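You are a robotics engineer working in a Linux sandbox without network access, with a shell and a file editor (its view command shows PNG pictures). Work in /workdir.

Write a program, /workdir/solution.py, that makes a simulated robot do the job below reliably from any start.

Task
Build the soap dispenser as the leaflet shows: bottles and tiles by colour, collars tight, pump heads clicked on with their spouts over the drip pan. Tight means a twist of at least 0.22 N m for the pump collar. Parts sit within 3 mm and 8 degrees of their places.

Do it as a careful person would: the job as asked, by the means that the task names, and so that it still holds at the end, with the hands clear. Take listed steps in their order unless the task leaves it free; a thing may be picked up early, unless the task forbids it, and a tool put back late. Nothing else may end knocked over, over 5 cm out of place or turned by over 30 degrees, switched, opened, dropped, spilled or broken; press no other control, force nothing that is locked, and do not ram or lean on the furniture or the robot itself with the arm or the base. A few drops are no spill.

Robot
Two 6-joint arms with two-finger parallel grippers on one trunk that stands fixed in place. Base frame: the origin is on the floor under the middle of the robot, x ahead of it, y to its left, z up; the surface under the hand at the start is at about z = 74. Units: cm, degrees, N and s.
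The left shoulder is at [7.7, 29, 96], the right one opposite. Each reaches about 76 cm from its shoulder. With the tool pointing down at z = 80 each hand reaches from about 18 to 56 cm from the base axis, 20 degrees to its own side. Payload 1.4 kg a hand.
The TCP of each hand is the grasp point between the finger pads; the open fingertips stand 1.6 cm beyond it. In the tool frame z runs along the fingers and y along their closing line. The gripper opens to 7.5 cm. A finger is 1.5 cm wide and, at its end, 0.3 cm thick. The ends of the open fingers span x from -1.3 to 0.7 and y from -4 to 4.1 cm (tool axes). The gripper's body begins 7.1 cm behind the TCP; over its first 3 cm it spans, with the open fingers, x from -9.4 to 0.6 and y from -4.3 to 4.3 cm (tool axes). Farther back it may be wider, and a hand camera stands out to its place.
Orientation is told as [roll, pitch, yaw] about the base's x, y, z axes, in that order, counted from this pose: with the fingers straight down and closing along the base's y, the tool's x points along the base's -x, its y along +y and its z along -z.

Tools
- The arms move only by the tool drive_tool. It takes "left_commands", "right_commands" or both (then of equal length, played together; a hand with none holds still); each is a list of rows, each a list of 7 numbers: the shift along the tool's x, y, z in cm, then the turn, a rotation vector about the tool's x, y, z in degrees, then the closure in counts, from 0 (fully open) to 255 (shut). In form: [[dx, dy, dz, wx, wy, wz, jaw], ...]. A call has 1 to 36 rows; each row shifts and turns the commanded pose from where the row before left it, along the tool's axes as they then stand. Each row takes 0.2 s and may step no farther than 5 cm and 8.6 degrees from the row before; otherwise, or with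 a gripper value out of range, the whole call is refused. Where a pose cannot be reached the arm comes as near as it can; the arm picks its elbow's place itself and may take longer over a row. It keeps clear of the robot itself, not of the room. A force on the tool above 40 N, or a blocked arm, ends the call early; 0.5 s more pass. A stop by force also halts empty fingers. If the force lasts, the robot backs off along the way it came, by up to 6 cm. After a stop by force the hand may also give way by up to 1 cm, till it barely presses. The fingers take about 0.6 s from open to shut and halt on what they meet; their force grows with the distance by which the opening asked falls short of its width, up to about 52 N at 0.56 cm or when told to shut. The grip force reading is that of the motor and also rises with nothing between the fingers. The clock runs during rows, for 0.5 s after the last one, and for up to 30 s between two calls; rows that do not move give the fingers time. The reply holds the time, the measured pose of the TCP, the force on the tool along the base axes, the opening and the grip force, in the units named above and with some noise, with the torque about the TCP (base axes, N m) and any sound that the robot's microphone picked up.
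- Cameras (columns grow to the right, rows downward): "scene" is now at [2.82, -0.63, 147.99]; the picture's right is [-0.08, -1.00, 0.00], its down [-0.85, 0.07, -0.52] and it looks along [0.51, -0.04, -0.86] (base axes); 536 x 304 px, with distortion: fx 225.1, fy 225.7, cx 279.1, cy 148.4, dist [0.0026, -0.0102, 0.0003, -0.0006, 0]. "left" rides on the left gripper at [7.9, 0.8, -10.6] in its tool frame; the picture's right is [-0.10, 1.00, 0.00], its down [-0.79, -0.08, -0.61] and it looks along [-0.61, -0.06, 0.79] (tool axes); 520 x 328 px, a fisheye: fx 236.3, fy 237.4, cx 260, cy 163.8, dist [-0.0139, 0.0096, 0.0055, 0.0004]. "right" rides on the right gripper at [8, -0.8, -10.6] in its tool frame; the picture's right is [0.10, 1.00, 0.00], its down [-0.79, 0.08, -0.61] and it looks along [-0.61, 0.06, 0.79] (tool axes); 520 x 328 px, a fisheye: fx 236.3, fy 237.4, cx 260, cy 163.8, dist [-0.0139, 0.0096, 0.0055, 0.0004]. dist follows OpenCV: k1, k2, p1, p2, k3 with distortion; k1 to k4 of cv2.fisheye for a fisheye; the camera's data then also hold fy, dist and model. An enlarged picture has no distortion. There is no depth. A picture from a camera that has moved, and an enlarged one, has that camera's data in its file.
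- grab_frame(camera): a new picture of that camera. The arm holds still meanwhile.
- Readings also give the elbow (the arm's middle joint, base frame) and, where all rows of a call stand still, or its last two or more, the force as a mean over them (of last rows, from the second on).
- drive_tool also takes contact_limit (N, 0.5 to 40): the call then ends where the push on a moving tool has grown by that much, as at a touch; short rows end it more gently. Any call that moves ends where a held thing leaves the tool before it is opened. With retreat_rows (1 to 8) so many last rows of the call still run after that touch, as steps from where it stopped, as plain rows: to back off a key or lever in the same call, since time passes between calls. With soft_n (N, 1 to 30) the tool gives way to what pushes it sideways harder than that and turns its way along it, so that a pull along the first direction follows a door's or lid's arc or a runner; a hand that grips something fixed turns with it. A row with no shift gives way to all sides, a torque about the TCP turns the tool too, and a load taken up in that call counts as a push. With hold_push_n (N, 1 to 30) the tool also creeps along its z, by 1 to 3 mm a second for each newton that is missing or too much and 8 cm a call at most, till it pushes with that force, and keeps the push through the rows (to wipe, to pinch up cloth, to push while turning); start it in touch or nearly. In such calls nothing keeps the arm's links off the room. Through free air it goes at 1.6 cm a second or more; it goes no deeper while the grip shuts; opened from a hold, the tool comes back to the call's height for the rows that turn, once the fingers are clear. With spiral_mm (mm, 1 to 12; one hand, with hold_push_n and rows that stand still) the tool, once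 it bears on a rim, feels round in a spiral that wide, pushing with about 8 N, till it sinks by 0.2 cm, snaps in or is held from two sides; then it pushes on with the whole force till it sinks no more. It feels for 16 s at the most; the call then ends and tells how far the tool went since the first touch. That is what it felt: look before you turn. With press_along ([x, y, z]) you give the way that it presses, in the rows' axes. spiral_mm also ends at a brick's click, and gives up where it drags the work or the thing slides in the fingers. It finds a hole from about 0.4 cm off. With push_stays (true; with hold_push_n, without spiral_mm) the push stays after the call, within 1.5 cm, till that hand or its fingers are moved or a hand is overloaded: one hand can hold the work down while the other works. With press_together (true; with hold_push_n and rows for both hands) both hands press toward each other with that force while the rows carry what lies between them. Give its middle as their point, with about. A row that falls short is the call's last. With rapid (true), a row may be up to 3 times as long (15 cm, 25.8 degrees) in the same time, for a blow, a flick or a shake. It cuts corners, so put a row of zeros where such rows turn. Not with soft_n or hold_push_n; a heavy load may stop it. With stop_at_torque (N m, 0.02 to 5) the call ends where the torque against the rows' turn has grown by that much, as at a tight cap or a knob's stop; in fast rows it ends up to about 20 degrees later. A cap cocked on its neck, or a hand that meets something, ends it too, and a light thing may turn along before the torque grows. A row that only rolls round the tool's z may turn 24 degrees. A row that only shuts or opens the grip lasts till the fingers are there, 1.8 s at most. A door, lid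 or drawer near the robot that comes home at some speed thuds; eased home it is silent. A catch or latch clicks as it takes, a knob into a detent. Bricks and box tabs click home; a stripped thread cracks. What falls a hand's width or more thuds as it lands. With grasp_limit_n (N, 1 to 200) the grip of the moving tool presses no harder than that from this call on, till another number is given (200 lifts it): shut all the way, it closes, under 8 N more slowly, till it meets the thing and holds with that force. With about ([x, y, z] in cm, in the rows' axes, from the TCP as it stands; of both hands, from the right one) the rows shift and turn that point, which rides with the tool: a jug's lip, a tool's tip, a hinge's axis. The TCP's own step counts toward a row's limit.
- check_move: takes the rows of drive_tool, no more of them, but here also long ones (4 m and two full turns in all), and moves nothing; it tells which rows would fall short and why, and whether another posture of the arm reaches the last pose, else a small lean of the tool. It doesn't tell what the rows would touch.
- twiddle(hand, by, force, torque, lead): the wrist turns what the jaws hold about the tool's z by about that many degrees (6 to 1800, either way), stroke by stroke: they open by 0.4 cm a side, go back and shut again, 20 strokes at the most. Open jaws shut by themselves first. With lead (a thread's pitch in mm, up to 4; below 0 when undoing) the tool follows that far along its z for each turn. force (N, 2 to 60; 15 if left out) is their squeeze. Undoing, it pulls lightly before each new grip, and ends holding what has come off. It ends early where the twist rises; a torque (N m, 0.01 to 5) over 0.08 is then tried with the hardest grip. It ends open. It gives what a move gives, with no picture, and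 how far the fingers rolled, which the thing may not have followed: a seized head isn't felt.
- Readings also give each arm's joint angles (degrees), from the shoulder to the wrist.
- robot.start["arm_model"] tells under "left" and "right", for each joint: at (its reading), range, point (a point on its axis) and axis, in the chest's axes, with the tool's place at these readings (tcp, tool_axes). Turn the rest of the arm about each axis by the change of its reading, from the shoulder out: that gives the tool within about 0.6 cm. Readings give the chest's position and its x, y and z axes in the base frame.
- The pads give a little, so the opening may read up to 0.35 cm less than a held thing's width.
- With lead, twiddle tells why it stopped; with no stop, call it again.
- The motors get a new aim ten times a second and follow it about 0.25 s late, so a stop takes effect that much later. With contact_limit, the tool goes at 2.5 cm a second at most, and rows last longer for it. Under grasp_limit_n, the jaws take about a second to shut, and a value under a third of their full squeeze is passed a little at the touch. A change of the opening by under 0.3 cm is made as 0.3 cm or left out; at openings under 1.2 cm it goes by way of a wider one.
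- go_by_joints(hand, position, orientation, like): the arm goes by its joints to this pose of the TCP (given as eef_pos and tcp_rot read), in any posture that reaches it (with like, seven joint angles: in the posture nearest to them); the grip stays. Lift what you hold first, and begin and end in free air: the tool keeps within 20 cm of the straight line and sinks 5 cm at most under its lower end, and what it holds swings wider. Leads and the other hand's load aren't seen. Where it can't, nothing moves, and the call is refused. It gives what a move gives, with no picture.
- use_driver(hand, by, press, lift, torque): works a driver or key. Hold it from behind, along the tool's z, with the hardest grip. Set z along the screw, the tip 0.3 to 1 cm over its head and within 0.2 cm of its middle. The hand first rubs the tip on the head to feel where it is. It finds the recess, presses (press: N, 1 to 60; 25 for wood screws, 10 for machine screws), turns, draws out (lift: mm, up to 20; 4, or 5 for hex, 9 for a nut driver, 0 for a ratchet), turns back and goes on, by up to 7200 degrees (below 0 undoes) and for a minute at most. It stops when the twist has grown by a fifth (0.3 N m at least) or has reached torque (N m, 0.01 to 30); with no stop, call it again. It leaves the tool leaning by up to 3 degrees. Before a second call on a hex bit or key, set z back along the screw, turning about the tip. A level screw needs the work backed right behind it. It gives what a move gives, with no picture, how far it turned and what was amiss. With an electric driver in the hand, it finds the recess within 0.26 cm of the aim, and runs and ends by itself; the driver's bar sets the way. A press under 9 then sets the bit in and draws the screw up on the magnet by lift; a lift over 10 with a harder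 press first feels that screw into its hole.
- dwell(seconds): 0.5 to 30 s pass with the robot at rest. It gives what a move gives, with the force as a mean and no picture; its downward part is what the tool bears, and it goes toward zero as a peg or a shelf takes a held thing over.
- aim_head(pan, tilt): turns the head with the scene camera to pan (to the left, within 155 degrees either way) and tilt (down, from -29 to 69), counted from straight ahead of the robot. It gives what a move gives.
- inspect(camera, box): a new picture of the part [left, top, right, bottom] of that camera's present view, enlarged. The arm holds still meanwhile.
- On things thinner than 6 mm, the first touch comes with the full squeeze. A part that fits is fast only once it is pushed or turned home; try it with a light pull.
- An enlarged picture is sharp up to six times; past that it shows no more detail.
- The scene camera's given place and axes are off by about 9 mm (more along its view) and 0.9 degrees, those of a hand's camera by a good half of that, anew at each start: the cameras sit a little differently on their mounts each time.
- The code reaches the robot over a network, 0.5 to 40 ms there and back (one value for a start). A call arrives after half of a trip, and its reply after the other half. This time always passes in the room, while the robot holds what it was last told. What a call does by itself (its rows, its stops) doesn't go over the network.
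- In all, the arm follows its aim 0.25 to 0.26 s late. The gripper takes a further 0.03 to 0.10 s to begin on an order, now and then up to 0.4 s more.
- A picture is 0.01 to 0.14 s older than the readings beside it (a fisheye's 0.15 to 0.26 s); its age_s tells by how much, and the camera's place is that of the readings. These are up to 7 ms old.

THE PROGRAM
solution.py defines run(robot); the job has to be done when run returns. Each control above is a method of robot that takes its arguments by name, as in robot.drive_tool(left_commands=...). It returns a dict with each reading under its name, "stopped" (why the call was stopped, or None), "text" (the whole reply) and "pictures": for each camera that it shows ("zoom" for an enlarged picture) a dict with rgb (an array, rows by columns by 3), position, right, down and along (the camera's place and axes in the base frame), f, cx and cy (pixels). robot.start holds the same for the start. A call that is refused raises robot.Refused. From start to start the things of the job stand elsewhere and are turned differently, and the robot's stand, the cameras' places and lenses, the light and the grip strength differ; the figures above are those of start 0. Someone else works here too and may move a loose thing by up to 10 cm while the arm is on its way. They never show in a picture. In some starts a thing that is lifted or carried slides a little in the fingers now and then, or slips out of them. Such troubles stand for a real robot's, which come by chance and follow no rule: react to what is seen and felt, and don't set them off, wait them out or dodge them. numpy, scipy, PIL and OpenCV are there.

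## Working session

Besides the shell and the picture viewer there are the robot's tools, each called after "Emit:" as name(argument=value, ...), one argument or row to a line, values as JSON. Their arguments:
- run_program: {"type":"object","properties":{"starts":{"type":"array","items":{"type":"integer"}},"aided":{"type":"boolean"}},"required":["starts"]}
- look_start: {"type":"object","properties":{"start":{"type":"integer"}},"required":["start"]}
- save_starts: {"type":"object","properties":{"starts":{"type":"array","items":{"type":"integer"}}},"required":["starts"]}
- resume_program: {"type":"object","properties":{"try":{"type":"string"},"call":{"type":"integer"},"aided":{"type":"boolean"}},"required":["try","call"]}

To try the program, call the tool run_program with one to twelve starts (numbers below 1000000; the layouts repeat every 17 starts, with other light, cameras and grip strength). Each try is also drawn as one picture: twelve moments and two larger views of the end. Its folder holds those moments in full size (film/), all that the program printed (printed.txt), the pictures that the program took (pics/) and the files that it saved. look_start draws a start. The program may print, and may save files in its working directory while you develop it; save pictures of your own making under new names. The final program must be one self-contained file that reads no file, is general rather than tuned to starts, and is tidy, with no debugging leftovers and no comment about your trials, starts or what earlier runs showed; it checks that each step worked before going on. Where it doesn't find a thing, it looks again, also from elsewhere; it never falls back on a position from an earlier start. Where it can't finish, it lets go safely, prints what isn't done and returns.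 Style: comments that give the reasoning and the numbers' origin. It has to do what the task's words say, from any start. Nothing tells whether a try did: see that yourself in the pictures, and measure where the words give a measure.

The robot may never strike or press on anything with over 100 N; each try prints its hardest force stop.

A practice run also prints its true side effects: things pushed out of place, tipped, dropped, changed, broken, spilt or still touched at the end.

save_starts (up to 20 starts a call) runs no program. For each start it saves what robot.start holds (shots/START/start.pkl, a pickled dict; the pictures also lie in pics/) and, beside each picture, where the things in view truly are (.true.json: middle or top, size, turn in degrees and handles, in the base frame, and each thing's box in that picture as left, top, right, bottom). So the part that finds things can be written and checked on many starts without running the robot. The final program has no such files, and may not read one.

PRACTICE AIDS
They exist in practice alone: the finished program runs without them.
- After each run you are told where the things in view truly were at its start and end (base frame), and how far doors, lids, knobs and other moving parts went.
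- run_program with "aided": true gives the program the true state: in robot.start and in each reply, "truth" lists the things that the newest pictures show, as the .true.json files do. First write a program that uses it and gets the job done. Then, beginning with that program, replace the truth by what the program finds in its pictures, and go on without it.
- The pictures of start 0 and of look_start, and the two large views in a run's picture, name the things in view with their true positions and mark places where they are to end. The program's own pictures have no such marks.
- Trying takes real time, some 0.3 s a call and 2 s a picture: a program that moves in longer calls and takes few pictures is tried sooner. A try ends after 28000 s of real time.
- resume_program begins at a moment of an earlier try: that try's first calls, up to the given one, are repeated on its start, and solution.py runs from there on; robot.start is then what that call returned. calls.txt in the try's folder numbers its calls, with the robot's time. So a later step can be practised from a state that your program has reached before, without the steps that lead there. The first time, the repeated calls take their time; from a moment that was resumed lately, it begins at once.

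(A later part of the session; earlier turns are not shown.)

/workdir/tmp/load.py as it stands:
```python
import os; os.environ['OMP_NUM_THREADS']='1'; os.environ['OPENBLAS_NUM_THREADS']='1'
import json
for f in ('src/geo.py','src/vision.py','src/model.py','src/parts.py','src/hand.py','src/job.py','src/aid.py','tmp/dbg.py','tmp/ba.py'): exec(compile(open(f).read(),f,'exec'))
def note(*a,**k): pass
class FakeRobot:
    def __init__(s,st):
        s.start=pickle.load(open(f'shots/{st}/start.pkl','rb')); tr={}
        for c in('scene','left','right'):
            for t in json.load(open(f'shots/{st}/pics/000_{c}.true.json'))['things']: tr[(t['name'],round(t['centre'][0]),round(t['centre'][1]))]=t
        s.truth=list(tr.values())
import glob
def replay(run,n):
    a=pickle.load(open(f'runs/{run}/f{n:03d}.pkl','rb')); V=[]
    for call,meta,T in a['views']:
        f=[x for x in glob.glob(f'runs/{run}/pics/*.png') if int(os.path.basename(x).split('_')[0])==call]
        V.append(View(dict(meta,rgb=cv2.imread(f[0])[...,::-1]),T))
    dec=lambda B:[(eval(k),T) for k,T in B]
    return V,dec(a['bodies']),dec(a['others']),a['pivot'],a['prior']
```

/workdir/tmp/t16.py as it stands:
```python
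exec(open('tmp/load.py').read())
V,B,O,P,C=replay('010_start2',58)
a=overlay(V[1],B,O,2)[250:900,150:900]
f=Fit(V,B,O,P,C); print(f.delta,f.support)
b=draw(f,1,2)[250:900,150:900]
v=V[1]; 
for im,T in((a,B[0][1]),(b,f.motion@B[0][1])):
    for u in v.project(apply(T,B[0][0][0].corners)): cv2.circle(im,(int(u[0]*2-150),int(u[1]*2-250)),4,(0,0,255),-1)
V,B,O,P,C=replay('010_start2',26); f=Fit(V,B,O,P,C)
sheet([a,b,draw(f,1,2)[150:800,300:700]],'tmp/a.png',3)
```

View /workdir/tmp/a.png

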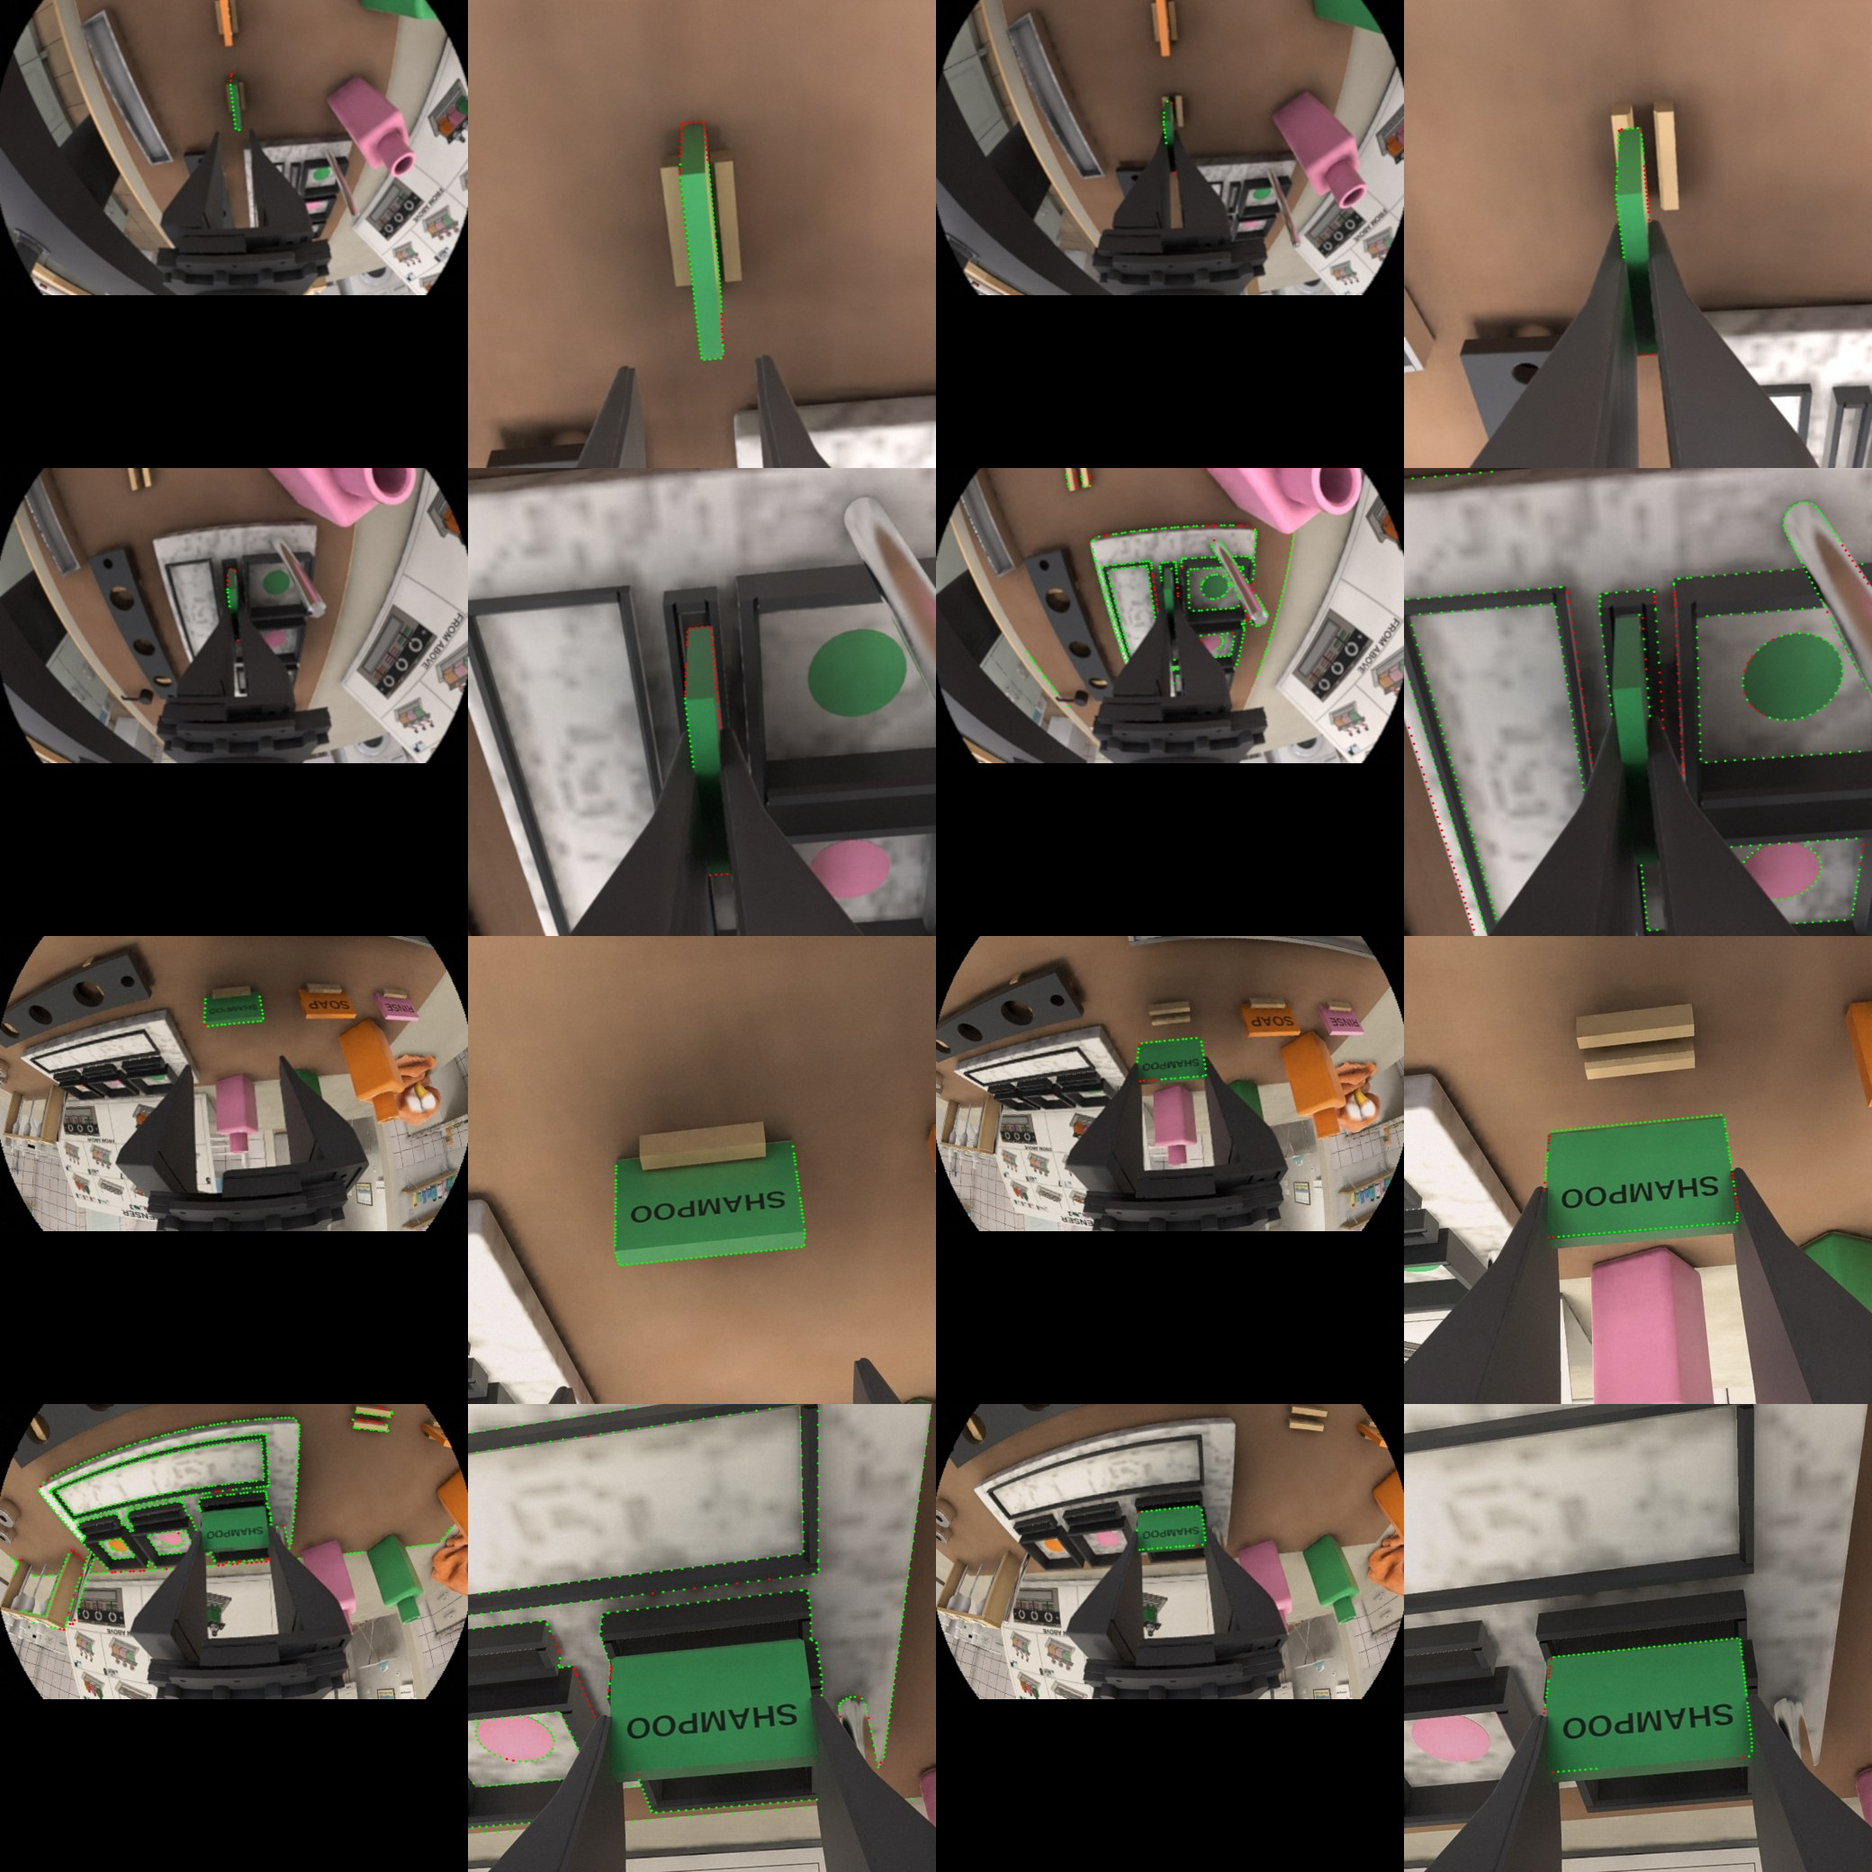

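```bash
cd /workdir && sed -i "s/\[0\])==call\]/[0])==call+1]/" tmp/load.py && rm tmp/a.png && python3 tmp/t16.py
```

```text
[0. 0. 0. 0. 0. 0.] 0.0Traceback (most recent call last):
  File "/workdir/tmp/t16.py", line 9, in <module>
    V,B,O,P,C=replay('010_start2',26); f=Fit(V,B,O,P,C)
              ~~~~~~^^^^^^^^^^^^^^^^^
  File "<string>", line 16, in replay
IndexError: list index out of range
```

View /workdir/tmp/a.png

```text
The path /workdir/tmp/a.png does not exist. Please provide a valid path.
```

```bash
cd /workdir && ls runs/010_start2/pics | grep png | tr '\n' ' ' | cut -c1-700; grep -n "grab\|inspect" runs/010_start2/calls.txt | head -30 | cut -d: -f2 | awk '{printf "%s ",$1}'; cat runs/010_start2/pics/006_left.json | head -c 600
```

```text
000_left.png 000_right.png 000_scene.png 006_left.png 007_zoom.png 010_left.png 011_zoom.png 014_left.png 016_left.png 019_left.png 024_right.png 025_zoom.png 028_right.png 029_zoom.png 032_right.png 034_right.png 037_right.png 041_left.png 042_zoom.png 045_left.png 046_zoom.png 052_left.png 053_zoom.png 055_left.png 056_zoom.png 062_left.png 063_zoom.png 069_left.png 070_zoom.png 076_left.png 077_zoom.png 082_left.png 083_zoom.png 089_left.png 090_zoom.png 091_left.png 096_left.png 097_zoom.png 100_left.png 101_zoom.png 102_left.png 105_left.png 106_zoom.png 108_left.png 109_zoom.png 114_left.png 115_zoom.png 118_left.png 119_zoom.png 124_left.png 125_zoom.png 131_left.png 132_zoom.png 138_
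5 6 9 10 12 14 16 20 21 24 25 27 29 31 34 35 38 39 44 45 47 48 53 54 59 60 65 66 71 72 {"position": [17.93, 47.92, 111.06], "right": [0.0997, 0.9949, 0.015], "down": [0.7247, -0.0829, 0.6841], "along": [0.6818, -0.0573, -0.7293], "f": 236.3, "cx": 260.0, "cy": 163.8, "fy": 237.4, "dist": [-0.0139, 0.0096, 0.0055, 0.0004], "model": "fisheye", "age_s": 0.18}
```

```bash
cd /workdir && python3 - <<'EOF'
s=open('tmp/load.py').read()
a=s.index("        f=[x for x in glob"); b=s.index("        V.append")
s=s[:a]+"""        fs=sorted((x for x in glob.glob(f'runs/{run}/pics/*.png') if not os.path.basename(x).startswith('000')),key=lambda x:int(os.path.basename(x).split('_')[0]))
        cs=[int(l.split()[0]) for l in open(f'runs/{run}/calls.txt') if 'grab' in l or 'inspect' in l]
        f=[fs[len(fs)-len(cs)+cs.index(call)]]
"""+s[b:]
open('tmp/load.py','w').write(s)
EOF
python3 tmp/t16.py
```

```text
[  0.36  -0.03  -0.03  -1.71 -11.67  -0.78] 0.900709219858156
```

View /workdir/tmp/a.png

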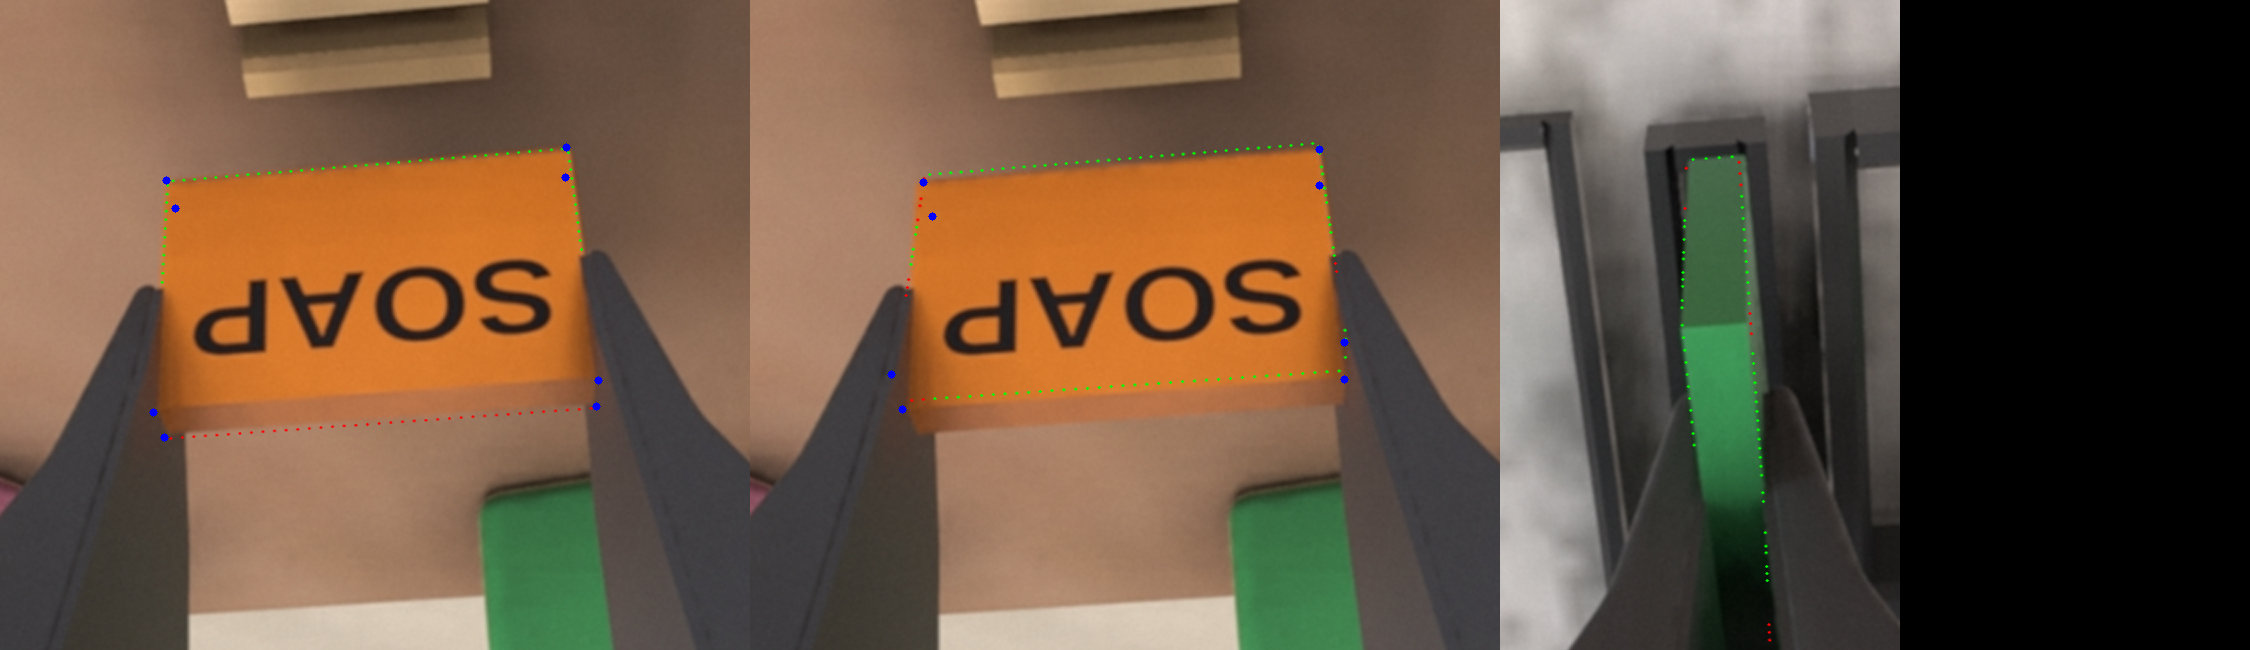

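```bash
cd /workdir && ls && wc -l src/*.py && cat mk.sh
```

```text
mk.sh
mont.py
pics
runs
shots
solution.py
src
start0
tmp
   21 src/aid.py
   62 src/debug.py
   60 src/explib.py
  141 src/geo.py
  223 src/hand.py
  167 src/job.py
  101 src/model.py
   43 src/parts.py
  320 src/vision.py
 1138 total
#!/bin/sh
cd /workdir; cat src/geo.py src/vision.py src/model.py src/parts.py src/hand.py src/job.py src/debug.py src/aid.py "$@" > solution.py
```

```bash
cd /workdir && cat src/geo.py src/vision.py
```

```text
import itertools
import math

import cv2
import numpy as np
from scipy.spatial import ConvexHull


# ----------------------------------------------------------------------------
# Poses (4 x 4 matrices; cm and degrees) and the arm's joints
# ----------------------------------------------------------------------------

DOWN = np.diag([-1.0, 1.0, -1.0])  # the tool's axes at roll, pitch and yaw 0


def rot(vector):
    """Rotation matrix of a rotation vector."""
    return cv2.Rodrigues(np.radians(np.asarray(vector, float)).reshape(3, 1))[0]


def rotvec(R):
    """Rotation vector of a rotation matrix (or of a stack of them)."""
    w = np.stack([R[..., 2, 1] - R[..., 1, 2], R[..., 0, 2] - R[..., 2, 0], R[..., 1, 0] - R[..., 0, 1]], -1)
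    sine = np.linalg.norm(w, axis=-1) + 1e-12
    return w * (np.degrees(np.arctan2(sine, np.trace(R, axis1=-2, axis2=-1) - 1)) / sine)[..., None]


def rpy(roll, pitch, yaw):
    return rot([0, 0, yaw]) @ rot([0, pitch, 0]) @ rot([roll, 0, 0])


def pose(p=(0, 0, 0), R=None):
    T = np.eye(4)
    T[:3, 3] = p
    if R is not None:
        T[:3, :3] = R
    return T


def twist(delta):
    """The pose of a shift and a rotation vector, given as six numbers."""
    return pose(delta[:3], rot(delta[3:]))


def untwist(T):
    return np.concatenate([T[..., :3, 3], rotvec(T[..., :3, :3])], -1)


def spin(yaw):
    return pose(R=rot([0, 0, yaw]))


def up(height):
    return pose((0, 0, height))


inv = np.linalg.inv


def apply(T, points):
    return np.asarray(points, float) @ T[:3, :3].T + T[:3, 3]


def tool(p, yaw=0.0, tilt=0.0):
    """A tool pose with a level closing line; tilt swings the fingers from down toward ahead."""
    return pose(p, rpy(0, -tilt, yaw) @ DOWN)


def between(A, B, share):
    """The pose that share of the way from A to B."""
    return pose(A[:3, 3] + share * (B[:3, 3] - A[:3, 3]),
                A[:3, :3] @ rot(share * rotvec(A[:3, :3].T @ B[:3, :3])))


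def apart(A, B):
    """Distance and angle between two poses."""
    return np.linalg.norm(A[:3, 3] - B[:3, 3]), np.linalg.norm(rotvec(A[:3, :3].T @ B[:3, :3]))


def yaw_of(T):
    return math.degrees(math.atan2(T[1, 0] - T[0, 1], T[0, 0] + T[1, 1]))


def lean_of(T):
    return math.degrees(math.acos(min(1.0, T[2, 2])))


class Chain:
    """The six joints of an arm. Every method takes one posture or a stack of them."""
    JOINTS = [0, 1, 3, 4, 5, 6]  # the third of the seven readings is a joint that this arm lacks

    def __init__(self, model, chest):
        at, self.range, point, axis = (np.array(model[key], float)[self.JOINTS]
                                       for key in ('at', 'range', 'point', 'axis'))
        self.at, self.point = at, apply(chest, point)
        self.axis = axis @ chest[:3, :3].T / np.linalg.norm(axis, axis=1)[:, None]
        self.skew = np.array([np.cross(np.eye(3), a) for a in self.axis])
        u, _, vt = np.linalg.svd(np.array(model['tool_axes'], float).T)
        self.home = chest @ pose(model['tcp'], u @ vt)

    def frames(self, q):
        """The tool's pose, a point on each joint's axis, and those axes."""
        angles = np.radians(q - self.at)[..., None, None]
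        turns = np.eye(3) + np.sin(angles) * self.skew + (1 - np.cos(angles)) * (self.skew @ self.skew)
        links = np.zeros((*turns.shape[:-2], 4, 4))
        links[..., :3, :3], links[..., 3, 3] = turns, 1
        links[..., :3, 3] = self.point - (turns @ self.point[..., None])[..., 0]
        for j in range(1, 6):
            links[..., j, :, :] = links[..., j - 1, :, :] @ links[..., j, :, :]
        points, axes = ((links[..., :3, :3] @ v[..., None])[..., 0] for v in (self.point, self.axis))
        return links[..., 5, :, :] @ self.home, points + links[..., :3, 3], axes

    def fk(self, q):
        return self.frames(q)[0]

    def jacobian(self, q):
        """The tool's pose, and its shift and turn (base axes) per degree of each joint."""
        T, points, axes = self.frames(q)
        shifts = np.radians(np.cross(axes, T[..., None, :3, 3] - points))
        return T, np.concatenate([shifts, axes], -1).swapaxes(-1, -2)

    def ik(self, T, q=None, steps=25):
        """The posture that reaches T (from q, or from a middling one), and by how much it misses."""
        if q is None:
            q = np.broadcast_to([0, 40, 70, 40, 90, 0.0], (*T.shape[:-2], 6)).copy()
            q[..., 0] = -np.degrees(np.arctan2(T[..., 1, 3] - self.point[0, 1], T[..., 0, 3] - self.point[0, 0]))
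            yaw = np.degrees(np.arctan2(-T[..., 0, 1], T[..., 1, 1]))
            q[..., 5] = np.clip((q[..., 0] + yaw + 180) % 360 - 180, -110, 110)
        weight = np.array([1, 1, 1, 0.3, 0.3, 0.3])  # a degree counts as 3 mm
        for _ in range(steps):
            F, J = self.jacobian(q)
            e = weight * np.concatenate([T[..., :3, 3] - F[..., :3, 3],
                                         rotvec(T[..., :3, :3] @ F[..., :3, :3].swapaxes(-1, -2))], -1)
            miss = np.linalg.norm(e, axis=-1)
            if miss.max() < 1e-3:
                break
            Jt = J.swapaxes(-1, -2) * weight
            dq = np.linalg.solve(Jt @ Jt.swapaxes(-1, -2) + 2e-4 * np.eye(6), Jt @ e[..., None])[..., 0]
            dq *= np.minimum(1, 20 / (np.abs(dq).max(-1, keepdims=True) + 1e-9))
            q = np.clip(q + dq, *self.range.T)
        return q, miss


# ----------------------------------------------------------------------------
# Seeing: solids are projected into pictures and moved until their outlines fit
# ----------------------------------------------------------------------------

# Typical colours (RGB). Only ratios across an edge are used, so exposure and colour cast drop
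# out. None stands for a look that cannot be foretold (mirrors, holes, the room).
PAINTS = dict(other=None, chrome=None, mat=(140, 102, 74), table=(165, 158, 136),
              marble=(190, 188, 180), dark=(56, 56, 58), green=(55, 150, 80), pink=(225, 135, 175),
              orange=(230, 130, 48), white=(205, 205, 205), wood=(205, 172, 110),
              steel=(165, 165, 165))
COLOURS = ('green', 'pink', 'orange')
PAINT = {name: i for i, name in enumerate(PAINTS)}
# How much a surface's brightness and its two colour ratios vary with shading (logarithms).
SHADING = np.array([0.35, 0.09, 0.09])


def tint(rgb):
    """Brightness, red/green and blue/green as logarithms; the 12 calms the grain in the dark."""
    c = np.log(np.asarray(rgb, np.float32) + 12)
    return np.stack([c.mean(-1), c[..., 0] - c[..., 1], c[..., 2] - c[..., 1]], -1)


TINTS = np.array([tint(c) if c else [np.nan] * 3 for c in PAINTS.values()])


class Solid:
    """A convex solid, with points spread along its edges. A mute one only hides things."""

    def __init__(self, corners, paint, mute=False, spacing=0.25):
        self.corners = np.asarray(corners, float)
        self.paint, self.mute = PAINT[paint], mute
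        hull = ConvexHull(self.corners)
        faces = hull.equations
        self.planes = np.unique(faces.round(6), axis=0)
        self.box = np.array(list(itertools.product(*zip(self.corners.min(0), self.corners.max(0)))))
        self.middle = self.box.mean(0)
        self.radius = np.linalg.norm(self.corners - self.middle, axis=1).max()
        f, k = np.nonzero(hull.neighbors > np.arange(len(faces))[:, None])
        g = hull.neighbors[f, k]
        bent = (faces[f, :3] * faces[g, :3]).sum(1) < 0.99999
        f, g, k = f[bent], g[bent], k[bent]
        a, b = hull.simplices[f, (k + 1) % 3], hull.simplices[f, (k + 2) % 3]
        length = np.linalg.norm(self.corners[b] - self.corners[a], axis=1)
        count = np.maximum(1, (length / spacing).round().astype(int))
        edge = np.repeat(np.arange(len(a)), count)
        self.share = (np.concatenate([np.arange(n) for n in count]) + 0.5) / count[edge]
        self.ends = a[edge], b[edge]
        step = self.corners[b[edge]] - self.corners[a[edge]]
        self.points = self.corners[a[edge]] + self.share[:, None] * step
        self.tangents = step / length[edge, None]
        self.lengths = (length / count)[edge]
        self.normals = faces[f[edge], :3], faces[g[edge], :3]

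    def hit(self, eye, rays):
        """How far along each unit ray the solid is met (inf for a miss)."""
        depth = np.full(len(rays), np.inf)
        to = self.middle - eye
        near = np.nonzero(to @ to - np.maximum(rays @ to, 0) ** 2 < self.radius ** 2)[0]
        if len(near):
            slope = rays[near] @ self.planes[:, :3].T
            slope[np.abs(slope) < 1e-9] = 1e-9
            t = -(self.planes[:, :3] @ eye + self.planes[:, 3]) / slope
            enter = np.where(slope < 0, t, -np.inf).max(1)
            leave = np.where(slope > 0, t, np.inf).min(1)
            depth[near] = np.where((enter < leave) & (enter > 0), enter, np.inf)
        return depth

    def distance(self, points):
        """How far the points lie outside the solid (somewhat more off its edges)."""
        return (points @ self.planes[:, :3].T + self.planes[:, 3]).max(-1)


def clearance(points, bodies, enough=2.0):
    """For each set of points (sets x points x 3): its distance from the bodies, up to enough."""
    flat = points.reshape(-1, 3)
    gap = np.full(len(flat), enough)
    for solids, T in bodies:
        corners = apply(T, np.vstack([s.box for s in solids]))
        near = np.nonzero(((flat > corners.min(0) - enough) & (flat < corners.max(0) + enough)).all(1))[0]
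        local = apply(inv(T), flat[near])
        for s in solids if len(near) else ():
            close = ((local > s.box[0] - enough) & (local < s.box[-1] + enough)).all(1)
            gap[near[close]] = np.minimum(gap[near[close]], s.distance(local[close]))
    return gap.reshape(points.shape[:-1]).min(-1)


def cast(bodies, eye, rays):
    """Distance to, paint of and number of the first body (solids, pose) along each ray."""
    depth = np.full(len(rays), np.inf)
    paint, owner = np.zeros(len(rays), int), np.full(len(rays), -1)
    for n, (solids, T) in enumerate(bodies):
        local_eye, local_rays = apply(inv(T), eye), rays @ T[:3, :3]
        for solid in solids:
            d = solid.hit(local_eye, local_rays)
            first = d < depth
            depth[first], paint[first], owner[first] = d[first], solid.paint, n
    return depth, paint, owner


class View:
    """A picture with its lens; T is the camera's pose (x right, y down, z along the view)."""

    def __init__(self, picture, T=None):
        self.rgb = np.ascontiguousarray(picture['rgb'])
        self.image = cv2.GaussianBlur(self.rgb.astype(np.float32), (0, 0), 0.7)
        u, _, vt = np.linalg.svd(np.array([picture[k] for k in ('right', 'down', 'along')], float).T)
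        self.T = pose(picture['position'], u @ vt) if T is None else T
        self.focal = np.array([picture['f'], picture.get('fy', picture['f'])], float)
        self.centre = np.array([picture['cx'], picture['cy']], float) - 0.5  # to pixel middles
        self.fisheye = picture.get('model') == 'fisheye'
        self.dist = np.array(picture.get('dist', np.zeros(5)), float)
        self.size = np.array(self.rgb.shape[1::-1])

    def project(self, points):
        P = apply(inv(self.T), points)
        k = self.dist
        if self.fisheye:
            r = np.hypot(P[..., 0], P[..., 1]) + 1e-9
            t = np.arctan2(r, P[..., 2])
            t = t * (1 + t ** 2 * (k[0] + t ** 2 * (k[1] + t ** 2 * (k[2] + t ** 2 * k[3]))))
            return P[..., :2] * (t / r)[..., None] * self.focal + self.centre
        x, y = np.moveaxis(P[..., :2] / np.maximum(P[..., 2:], 1e-3), -1, 0)
        r2 = np.minimum(x * x + y * y, 2.5)
        gain = 1 + r2 * (k[0] + r2 * (k[1] + r2 * k[4]))
        xy = np.stack([x * gain + 2 * k[2] * x * y + k[3] * (r2 + 2 * x * x),
                       y * gain + 2 * k[3] * x * y + k[2] * (r2 + 2 * y * y)], -1)
        return xy * self.focal + self.centre

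    def rays(self, pixels):
        """Unit directions (base frame) through pixels."""
        xy = (np.asarray(pixels, float).reshape(-1, 2) - self.centre) / self.focal
        k = self.dist
        if self.fisheye:
            t = bent = np.linalg.norm(xy, axis=1) + 1e-9
            for _ in range(8):
                t = bent / (1 + t ** 2 * (k[0] + t ** 2 * (k[1] + t ** 2 * (k[2] + t ** 2 * k[3]))))
            d = np.c_[xy * (np.sin(t) / bent)[:, None], np.cos(t)]
        else:
            if k.any():
                xy = cv2.undistortPoints(xy[:, None], np.eye(3), k)[:, 0]
            d = np.c_[xy, np.ones(len(xy))]
        return (d / np.linalg.norm(d, axis=1)[:, None]) @ self.T[:3, :3].T

    def shows(self, pixels, margin=3):
        inside = ((pixels > margin) & (pixels < self.size - 1 - margin)).all(-1)
        if self.fisheye:  # the picture is black outside a circle as wide as itself
            inside &= np.linalg.norm(pixels - self.centre, axis=-1) < self.size[0] / 2 - 12
        return inside


def outline(view, bodies, others, gap=5.0):
    """The points, about gap pixels apart, at which the bodies should show an edge in the view."""
    eye, parts = view.T[:3, 3], []
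    for n, (solids, T) in enumerate(bodies):
        local_eye = apply(inv(T), eye)
        for m, s in enumerate(solids):
            if s.mute:
                continue
            sight = s.points - local_eye
            a, b = ((normal * sight).sum(1) for normal in s.normals)
            rim = np.nonzero(a * b < 0)[0]
            out = (s.normals[0][rim] * np.abs(b[rim, None]) + s.normals[1][rim] * np.abs(a[rim, None]))
            parts.append(np.c_[apply(T, s.points[rim]), s.tangents[rim] @ T[:3, :3].T,
                               out @ T[:3, :3].T, s.lengths[rim],
                               np.tile([s.paint, n, m], (len(rim), 1)), rim])
    rows = np.vstack(parts)
    rows = rows[view.shows(view.project(rows[:, :3]))]
    P, out = rows[:, :3], rows[:, 6:9] / np.linalg.norm(rows[:, 6:9], axis=1)[:, None]
    uv = view.project(P)
    along = (view.project(P + 0.01 * rows[:, 3:6]) - uv) / 0.01
    span = np.linalg.norm(along, axis=1) + 1e-9
    across = np.c_[along[:, 1], -along[:, 0]] / span[:, None]
    across *= np.sign(((view.project(P + 0.01 * out) - uv) * across).sum(1))[:, None]
    # Thin the points out where they crowd in the picture.
    run = np.floor(np.cumsum(np.minimum(span * rows[:, 9] / gap, 1)))
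    keep = np.diff(run, prepend=0) > 0
    rows, uv, across = rows[keep], uv[keep], across[keep]
    n = len(rows)
    if n:
        probes = np.vstack([uv - 0.3 * across, uv - 2 * across, uv + 0.7 * across, uv + 2.5 * across])
        depth, paint, owner = (a.reshape(4, n) for a in cast(bodies + others, eye, view.rays(probes)))
        distance = np.linalg.norm(rows[:, :3] - eye, axis=1)
        own = rows[:, 10].astype(int)
        keep = ((paint[0] == own) & (paint[1] == own) & (owner[0] == rows[:, 11]) & (paint[2] != own)
                & (paint[2] == paint[3]) & (depth[0] > distance - 0.6) & (depth[2] > distance - 0.25))
        rows, uv, across, beyond = rows[keep], uv[keep], across[keep], paint[2][keep]
    else:
        beyond = np.zeros(0, int)
    return dict(points=rows[:, :3], uv=uv, across=across, paint=rows[:, 10].astype(int),
                beyond=beyond, body=rows[:, 11].astype(int), source=rows[:, 12:].astype(int))


def edge_marks(view, edges, reach):
    """For each outline point and each pixel step across it (-reach..reach): how well the picture
    shows the expected edge there (0..1), and that edge's exact offset."""
    steps = np.arange(-reach - 3, reach + 4, dtype=np.float32)
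    line = edges['uv'][:, None] + steps[:, None] * edges['across'][:, None]
    side = edges['across'][:, None, ::-1] * [1, -1]
    colour = sum(cv2.remap(view.image, (line + k * side).astype(np.float32), None, cv2.INTER_LINEAR,
                           borderMode=cv2.BORDER_REPLICATE) for k in (-1.5, 0, 1.5)) / 3
    slope = np.linalg.norm(colour[:, 2:] - colour[:, :-2], axis=2)
    before, here, after = slope[:, 1:-3], slope[:, 2:-2], slope[:, 3:-1]
    peak = (here >= before) & (here > after) & view.shows(line[:, 3:-3])
    offset = steps[3:-3] + np.clip(0.5 * (after - before) / (2 * here - before - after + 1e-6), -0.5, 0.5)
    tints = tint(colour)
    inner, outer = tints[:, 1:-5], tints[:, 5:-1]
    expected = TINTS[edges['beyond']] - TINTS[edges['paint']]
    contrast = ((expected / SHADING) ** 2).sum(1)
    known = np.nan_to_num(contrast) > 2
    weights = np.nan_to_num(expected / SHADING ** 2 / np.maximum(contrast, 1e-6)[:, None])
    right_way = np.clip((((outer - inner) * weights[:, None]).sum(2) - 0.1) / 0.35, 0, 1)
    # The inner side should have about the solid's own colour, whatever lies beyond it.
    unlike = np.nan_to_num(np.linalg.norm((inner - TINTS[edges['paint']][:, None]) / [1.3, 0.4, 0.4], axis=2))
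    strength = np.clip((here - 4) / 14, 0, 1) * np.clip(2 - 1.2 * unlike, 0.15, 1)
    marks = strength * np.where(known[:, None], right_way, 0.7)
    # A vivid solid is told by its hue alone, which light and shade on its faces hardly change.
    vivid = np.isin(edges['paint'], [PAINT[c] for c in COLOURS])
    hue = TINTS[edges['paint'][vivid], None, 1:]
    inside, outside = ((x[vivid, :, 1:] * hue).sum(2) / (hue ** 2).sum(2) for x in (inner, outer))
    marks[vivid] = (np.clip((here[vivid] - 2) / 8, 0, 1) * np.clip((inside - outside - 0.1) / 0.2, 0, 1)
                    * np.clip((inside - 0.25) / 0.2, 0, 1) * np.clip((0.85 - outside) / 0.2, 0, 1))
    return peak * marks, offset


def nudge(delta, pivot):
    """The motion by delta (cm, degrees) in the frame pivot, as a transform of the base frame."""
    return pivot @ twist(delta) @ inv(pivot)


def sensitivity(view, edges, pivot):
    """Pixels that each outline point moves across its edge per unit of nudge."""
    return np.stack([((view.project(apply(nudge(0.01 * unit, pivot), edges['points'])) - edges['uv'])
                      * edges['across']).sum(1) / 0.01 for unit in np.eye(6)], 1)


def spread(sigma):
    return np.diag(np.asarray(sigma, float) ** 2)


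class Fit:
    """Moves bodies as one until their outlines lie on the views' edges.

    prior is the covariance of that motion in the frame pivot. Results: motion; cov; support, the
    share of the expected outline that is there (also by body); count, the points it rests on.
    """
    # Edges are good to half a pixel, but neighbours err alike: more than 80 points add nothing.
    PIXEL_ERROR, USEFUL_POINTS = 0.5, 80

    def __init__(self, views, bodies, others, pivot, prior, rounds=3, tries=3000):
        self.pivot, self.delta, self.cov = pivot, np.zeros(6), prior
        self.support, self.count, self.by_body = 0.0, 0, np.zeros(len(bodies))
        self.firmness = np.linalg.inv(prior + 1e-10 * np.eye(6))
        for n in range(rounds):
            moved = [(solids, self.motion @ T) for solids, T in bodies]
            seen = [(v, outline(v, moved, others)) for v in views]
            self.seen = seen = [(v, e) for v, e in seen if len(e['uv'])]
            if sum(len(e['uv']) for _, e in seen) < 8:
                self.support, self.count, self.cov = 0.0, 0, prior
                return
            J = np.vstack([sensitivity(v, e, self.motion @ pivot) for v, e in seen])
            scatter = np.percentile(np.sqrt(np.einsum('ij,jk,ik->i', J, prior, J)), 85)
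            reach = int(np.clip(3 * scatter + 3, 5, (60, 12, 5)[min(n, 2)]))
            marks, offsets = (np.vstack(x) for x in zip(*(edge_marks(v, e, reach) for v, e in seen)))
            starts = self.search(J, marks, prior, tries) if n == 0 else [np.zeros(6)]
            widths = (3, 2, 1.4, 1, 1) if n < 2 else (1.2, 1, 0.8, 0.8)
            best = max((self.settle(J, marks, offsets, step, widths) for step in starts),
                       key=lambda result: result[0])
            _, step, self.cov, self.found = best
            self.delta = self.delta + step
        body = np.concatenate([e['body'] for _, e in seen])
        self.support, self.count = self.found.mean(), int(self.found.sum())
        self.expected = np.bincount(body, minlength=len(bodies))
        self.by_body = np.bincount(body, self.found, len(bodies)) / np.maximum(self.expected, 1)

    @property
    def motion(self):
        return nudge(self.delta, self.pivot)

    def search(self, J, marks, prior, tries):
        """Good starting motions: random ones are scored, and the best are varied ever less."""
        rng = np.random.default_rng(0)
        some = rng.permutation(len(J))[:300]
        J, marks = J[some].astype(np.float32), marks[some].astype(np.float32)
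        reach = marks.shape[1] // 2
        root = np.linalg.cholesky(prior + 1e-10 * np.eye(6))
        # Later rounds vary each direction by about the same number of pixels.
        stiffness = J.T @ J / len(J)
        pool = np.vstack([np.zeros(6), rng.standard_normal((tries, 6)) @ root.T])
        for width in (max(reach / 8, 2.5), max(reach / 14, 2), 2, 1.5):
            blurred = np.zeros((len(J), 2 * reach + 3), np.float32)
            for k in range(-int(2 * width), int(2 * width) + 1):
                lo, hi = max(0, k), 2 * reach + 1 + min(0, k)
                part = blurred[:, 1 + lo:1 + hi]
                np.maximum(part, marks[:, lo - k:hi - k] * math.exp(-0.5 * (k / width) ** 2), out=part)
            where = np.clip(np.rint(pool.astype(np.float32) @ J.T) + reach + 1, 0, 2 * reach + 2)
            score = blurred[np.arange(len(J)), where.astype(int)].mean(1)
            score -= 0.004 * np.einsum('ij,jk,ik->i', pool, self.firmness, pool)
            best = pool[np.argsort(-score)[:40]]
            vary = np.linalg.cholesky(np.linalg.inv(3 * self.firmness + 3 * stiffness / width ** 2))
            pool = np.repeat(best, tries // 80, axis=0)
            pool = np.vstack([best, pool + rng.standard_normal(pool.shape) @ vary.T])
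        return [np.zeros(6), *best[[0, 3, 10, 25, 39]]]

    def settle(self, J, marks, offsets, step, widths):
        """Least squares on the likeliest edge near each point, with ever less tolerance."""
        rows = np.arange(len(J))
        for width in widths:
            miss = offsets - (J @ step)[:, None]
            likely = marks / (1 + (miss / (1.5 * width)) ** 2) ** 2
            pick = likely.argmax(1)
            w = likely[rows, pick]
            scale = min(1, self.USEFUL_POINTS / (w.sum() + 1e-9)) / self.PIXEL_ERROR ** 2
            cov = np.linalg.inv(self.firmness + scale * (J.T * w) @ J)
            step = cov @ (scale * (J.T * w) @ offsets[rows, pick] - self.firmness @ self.delta)
        total = self.delta + step
        found = (marks * (np.abs(offsets - (J @ step)[:, None]) < 1.5)).max(1) > 0.2
        self.residual, self.weight = offsets[rows, pick] - J @ step, w
        return w.mean() - 0.004 * total @ self.firmness @ total, step, cov, found
```

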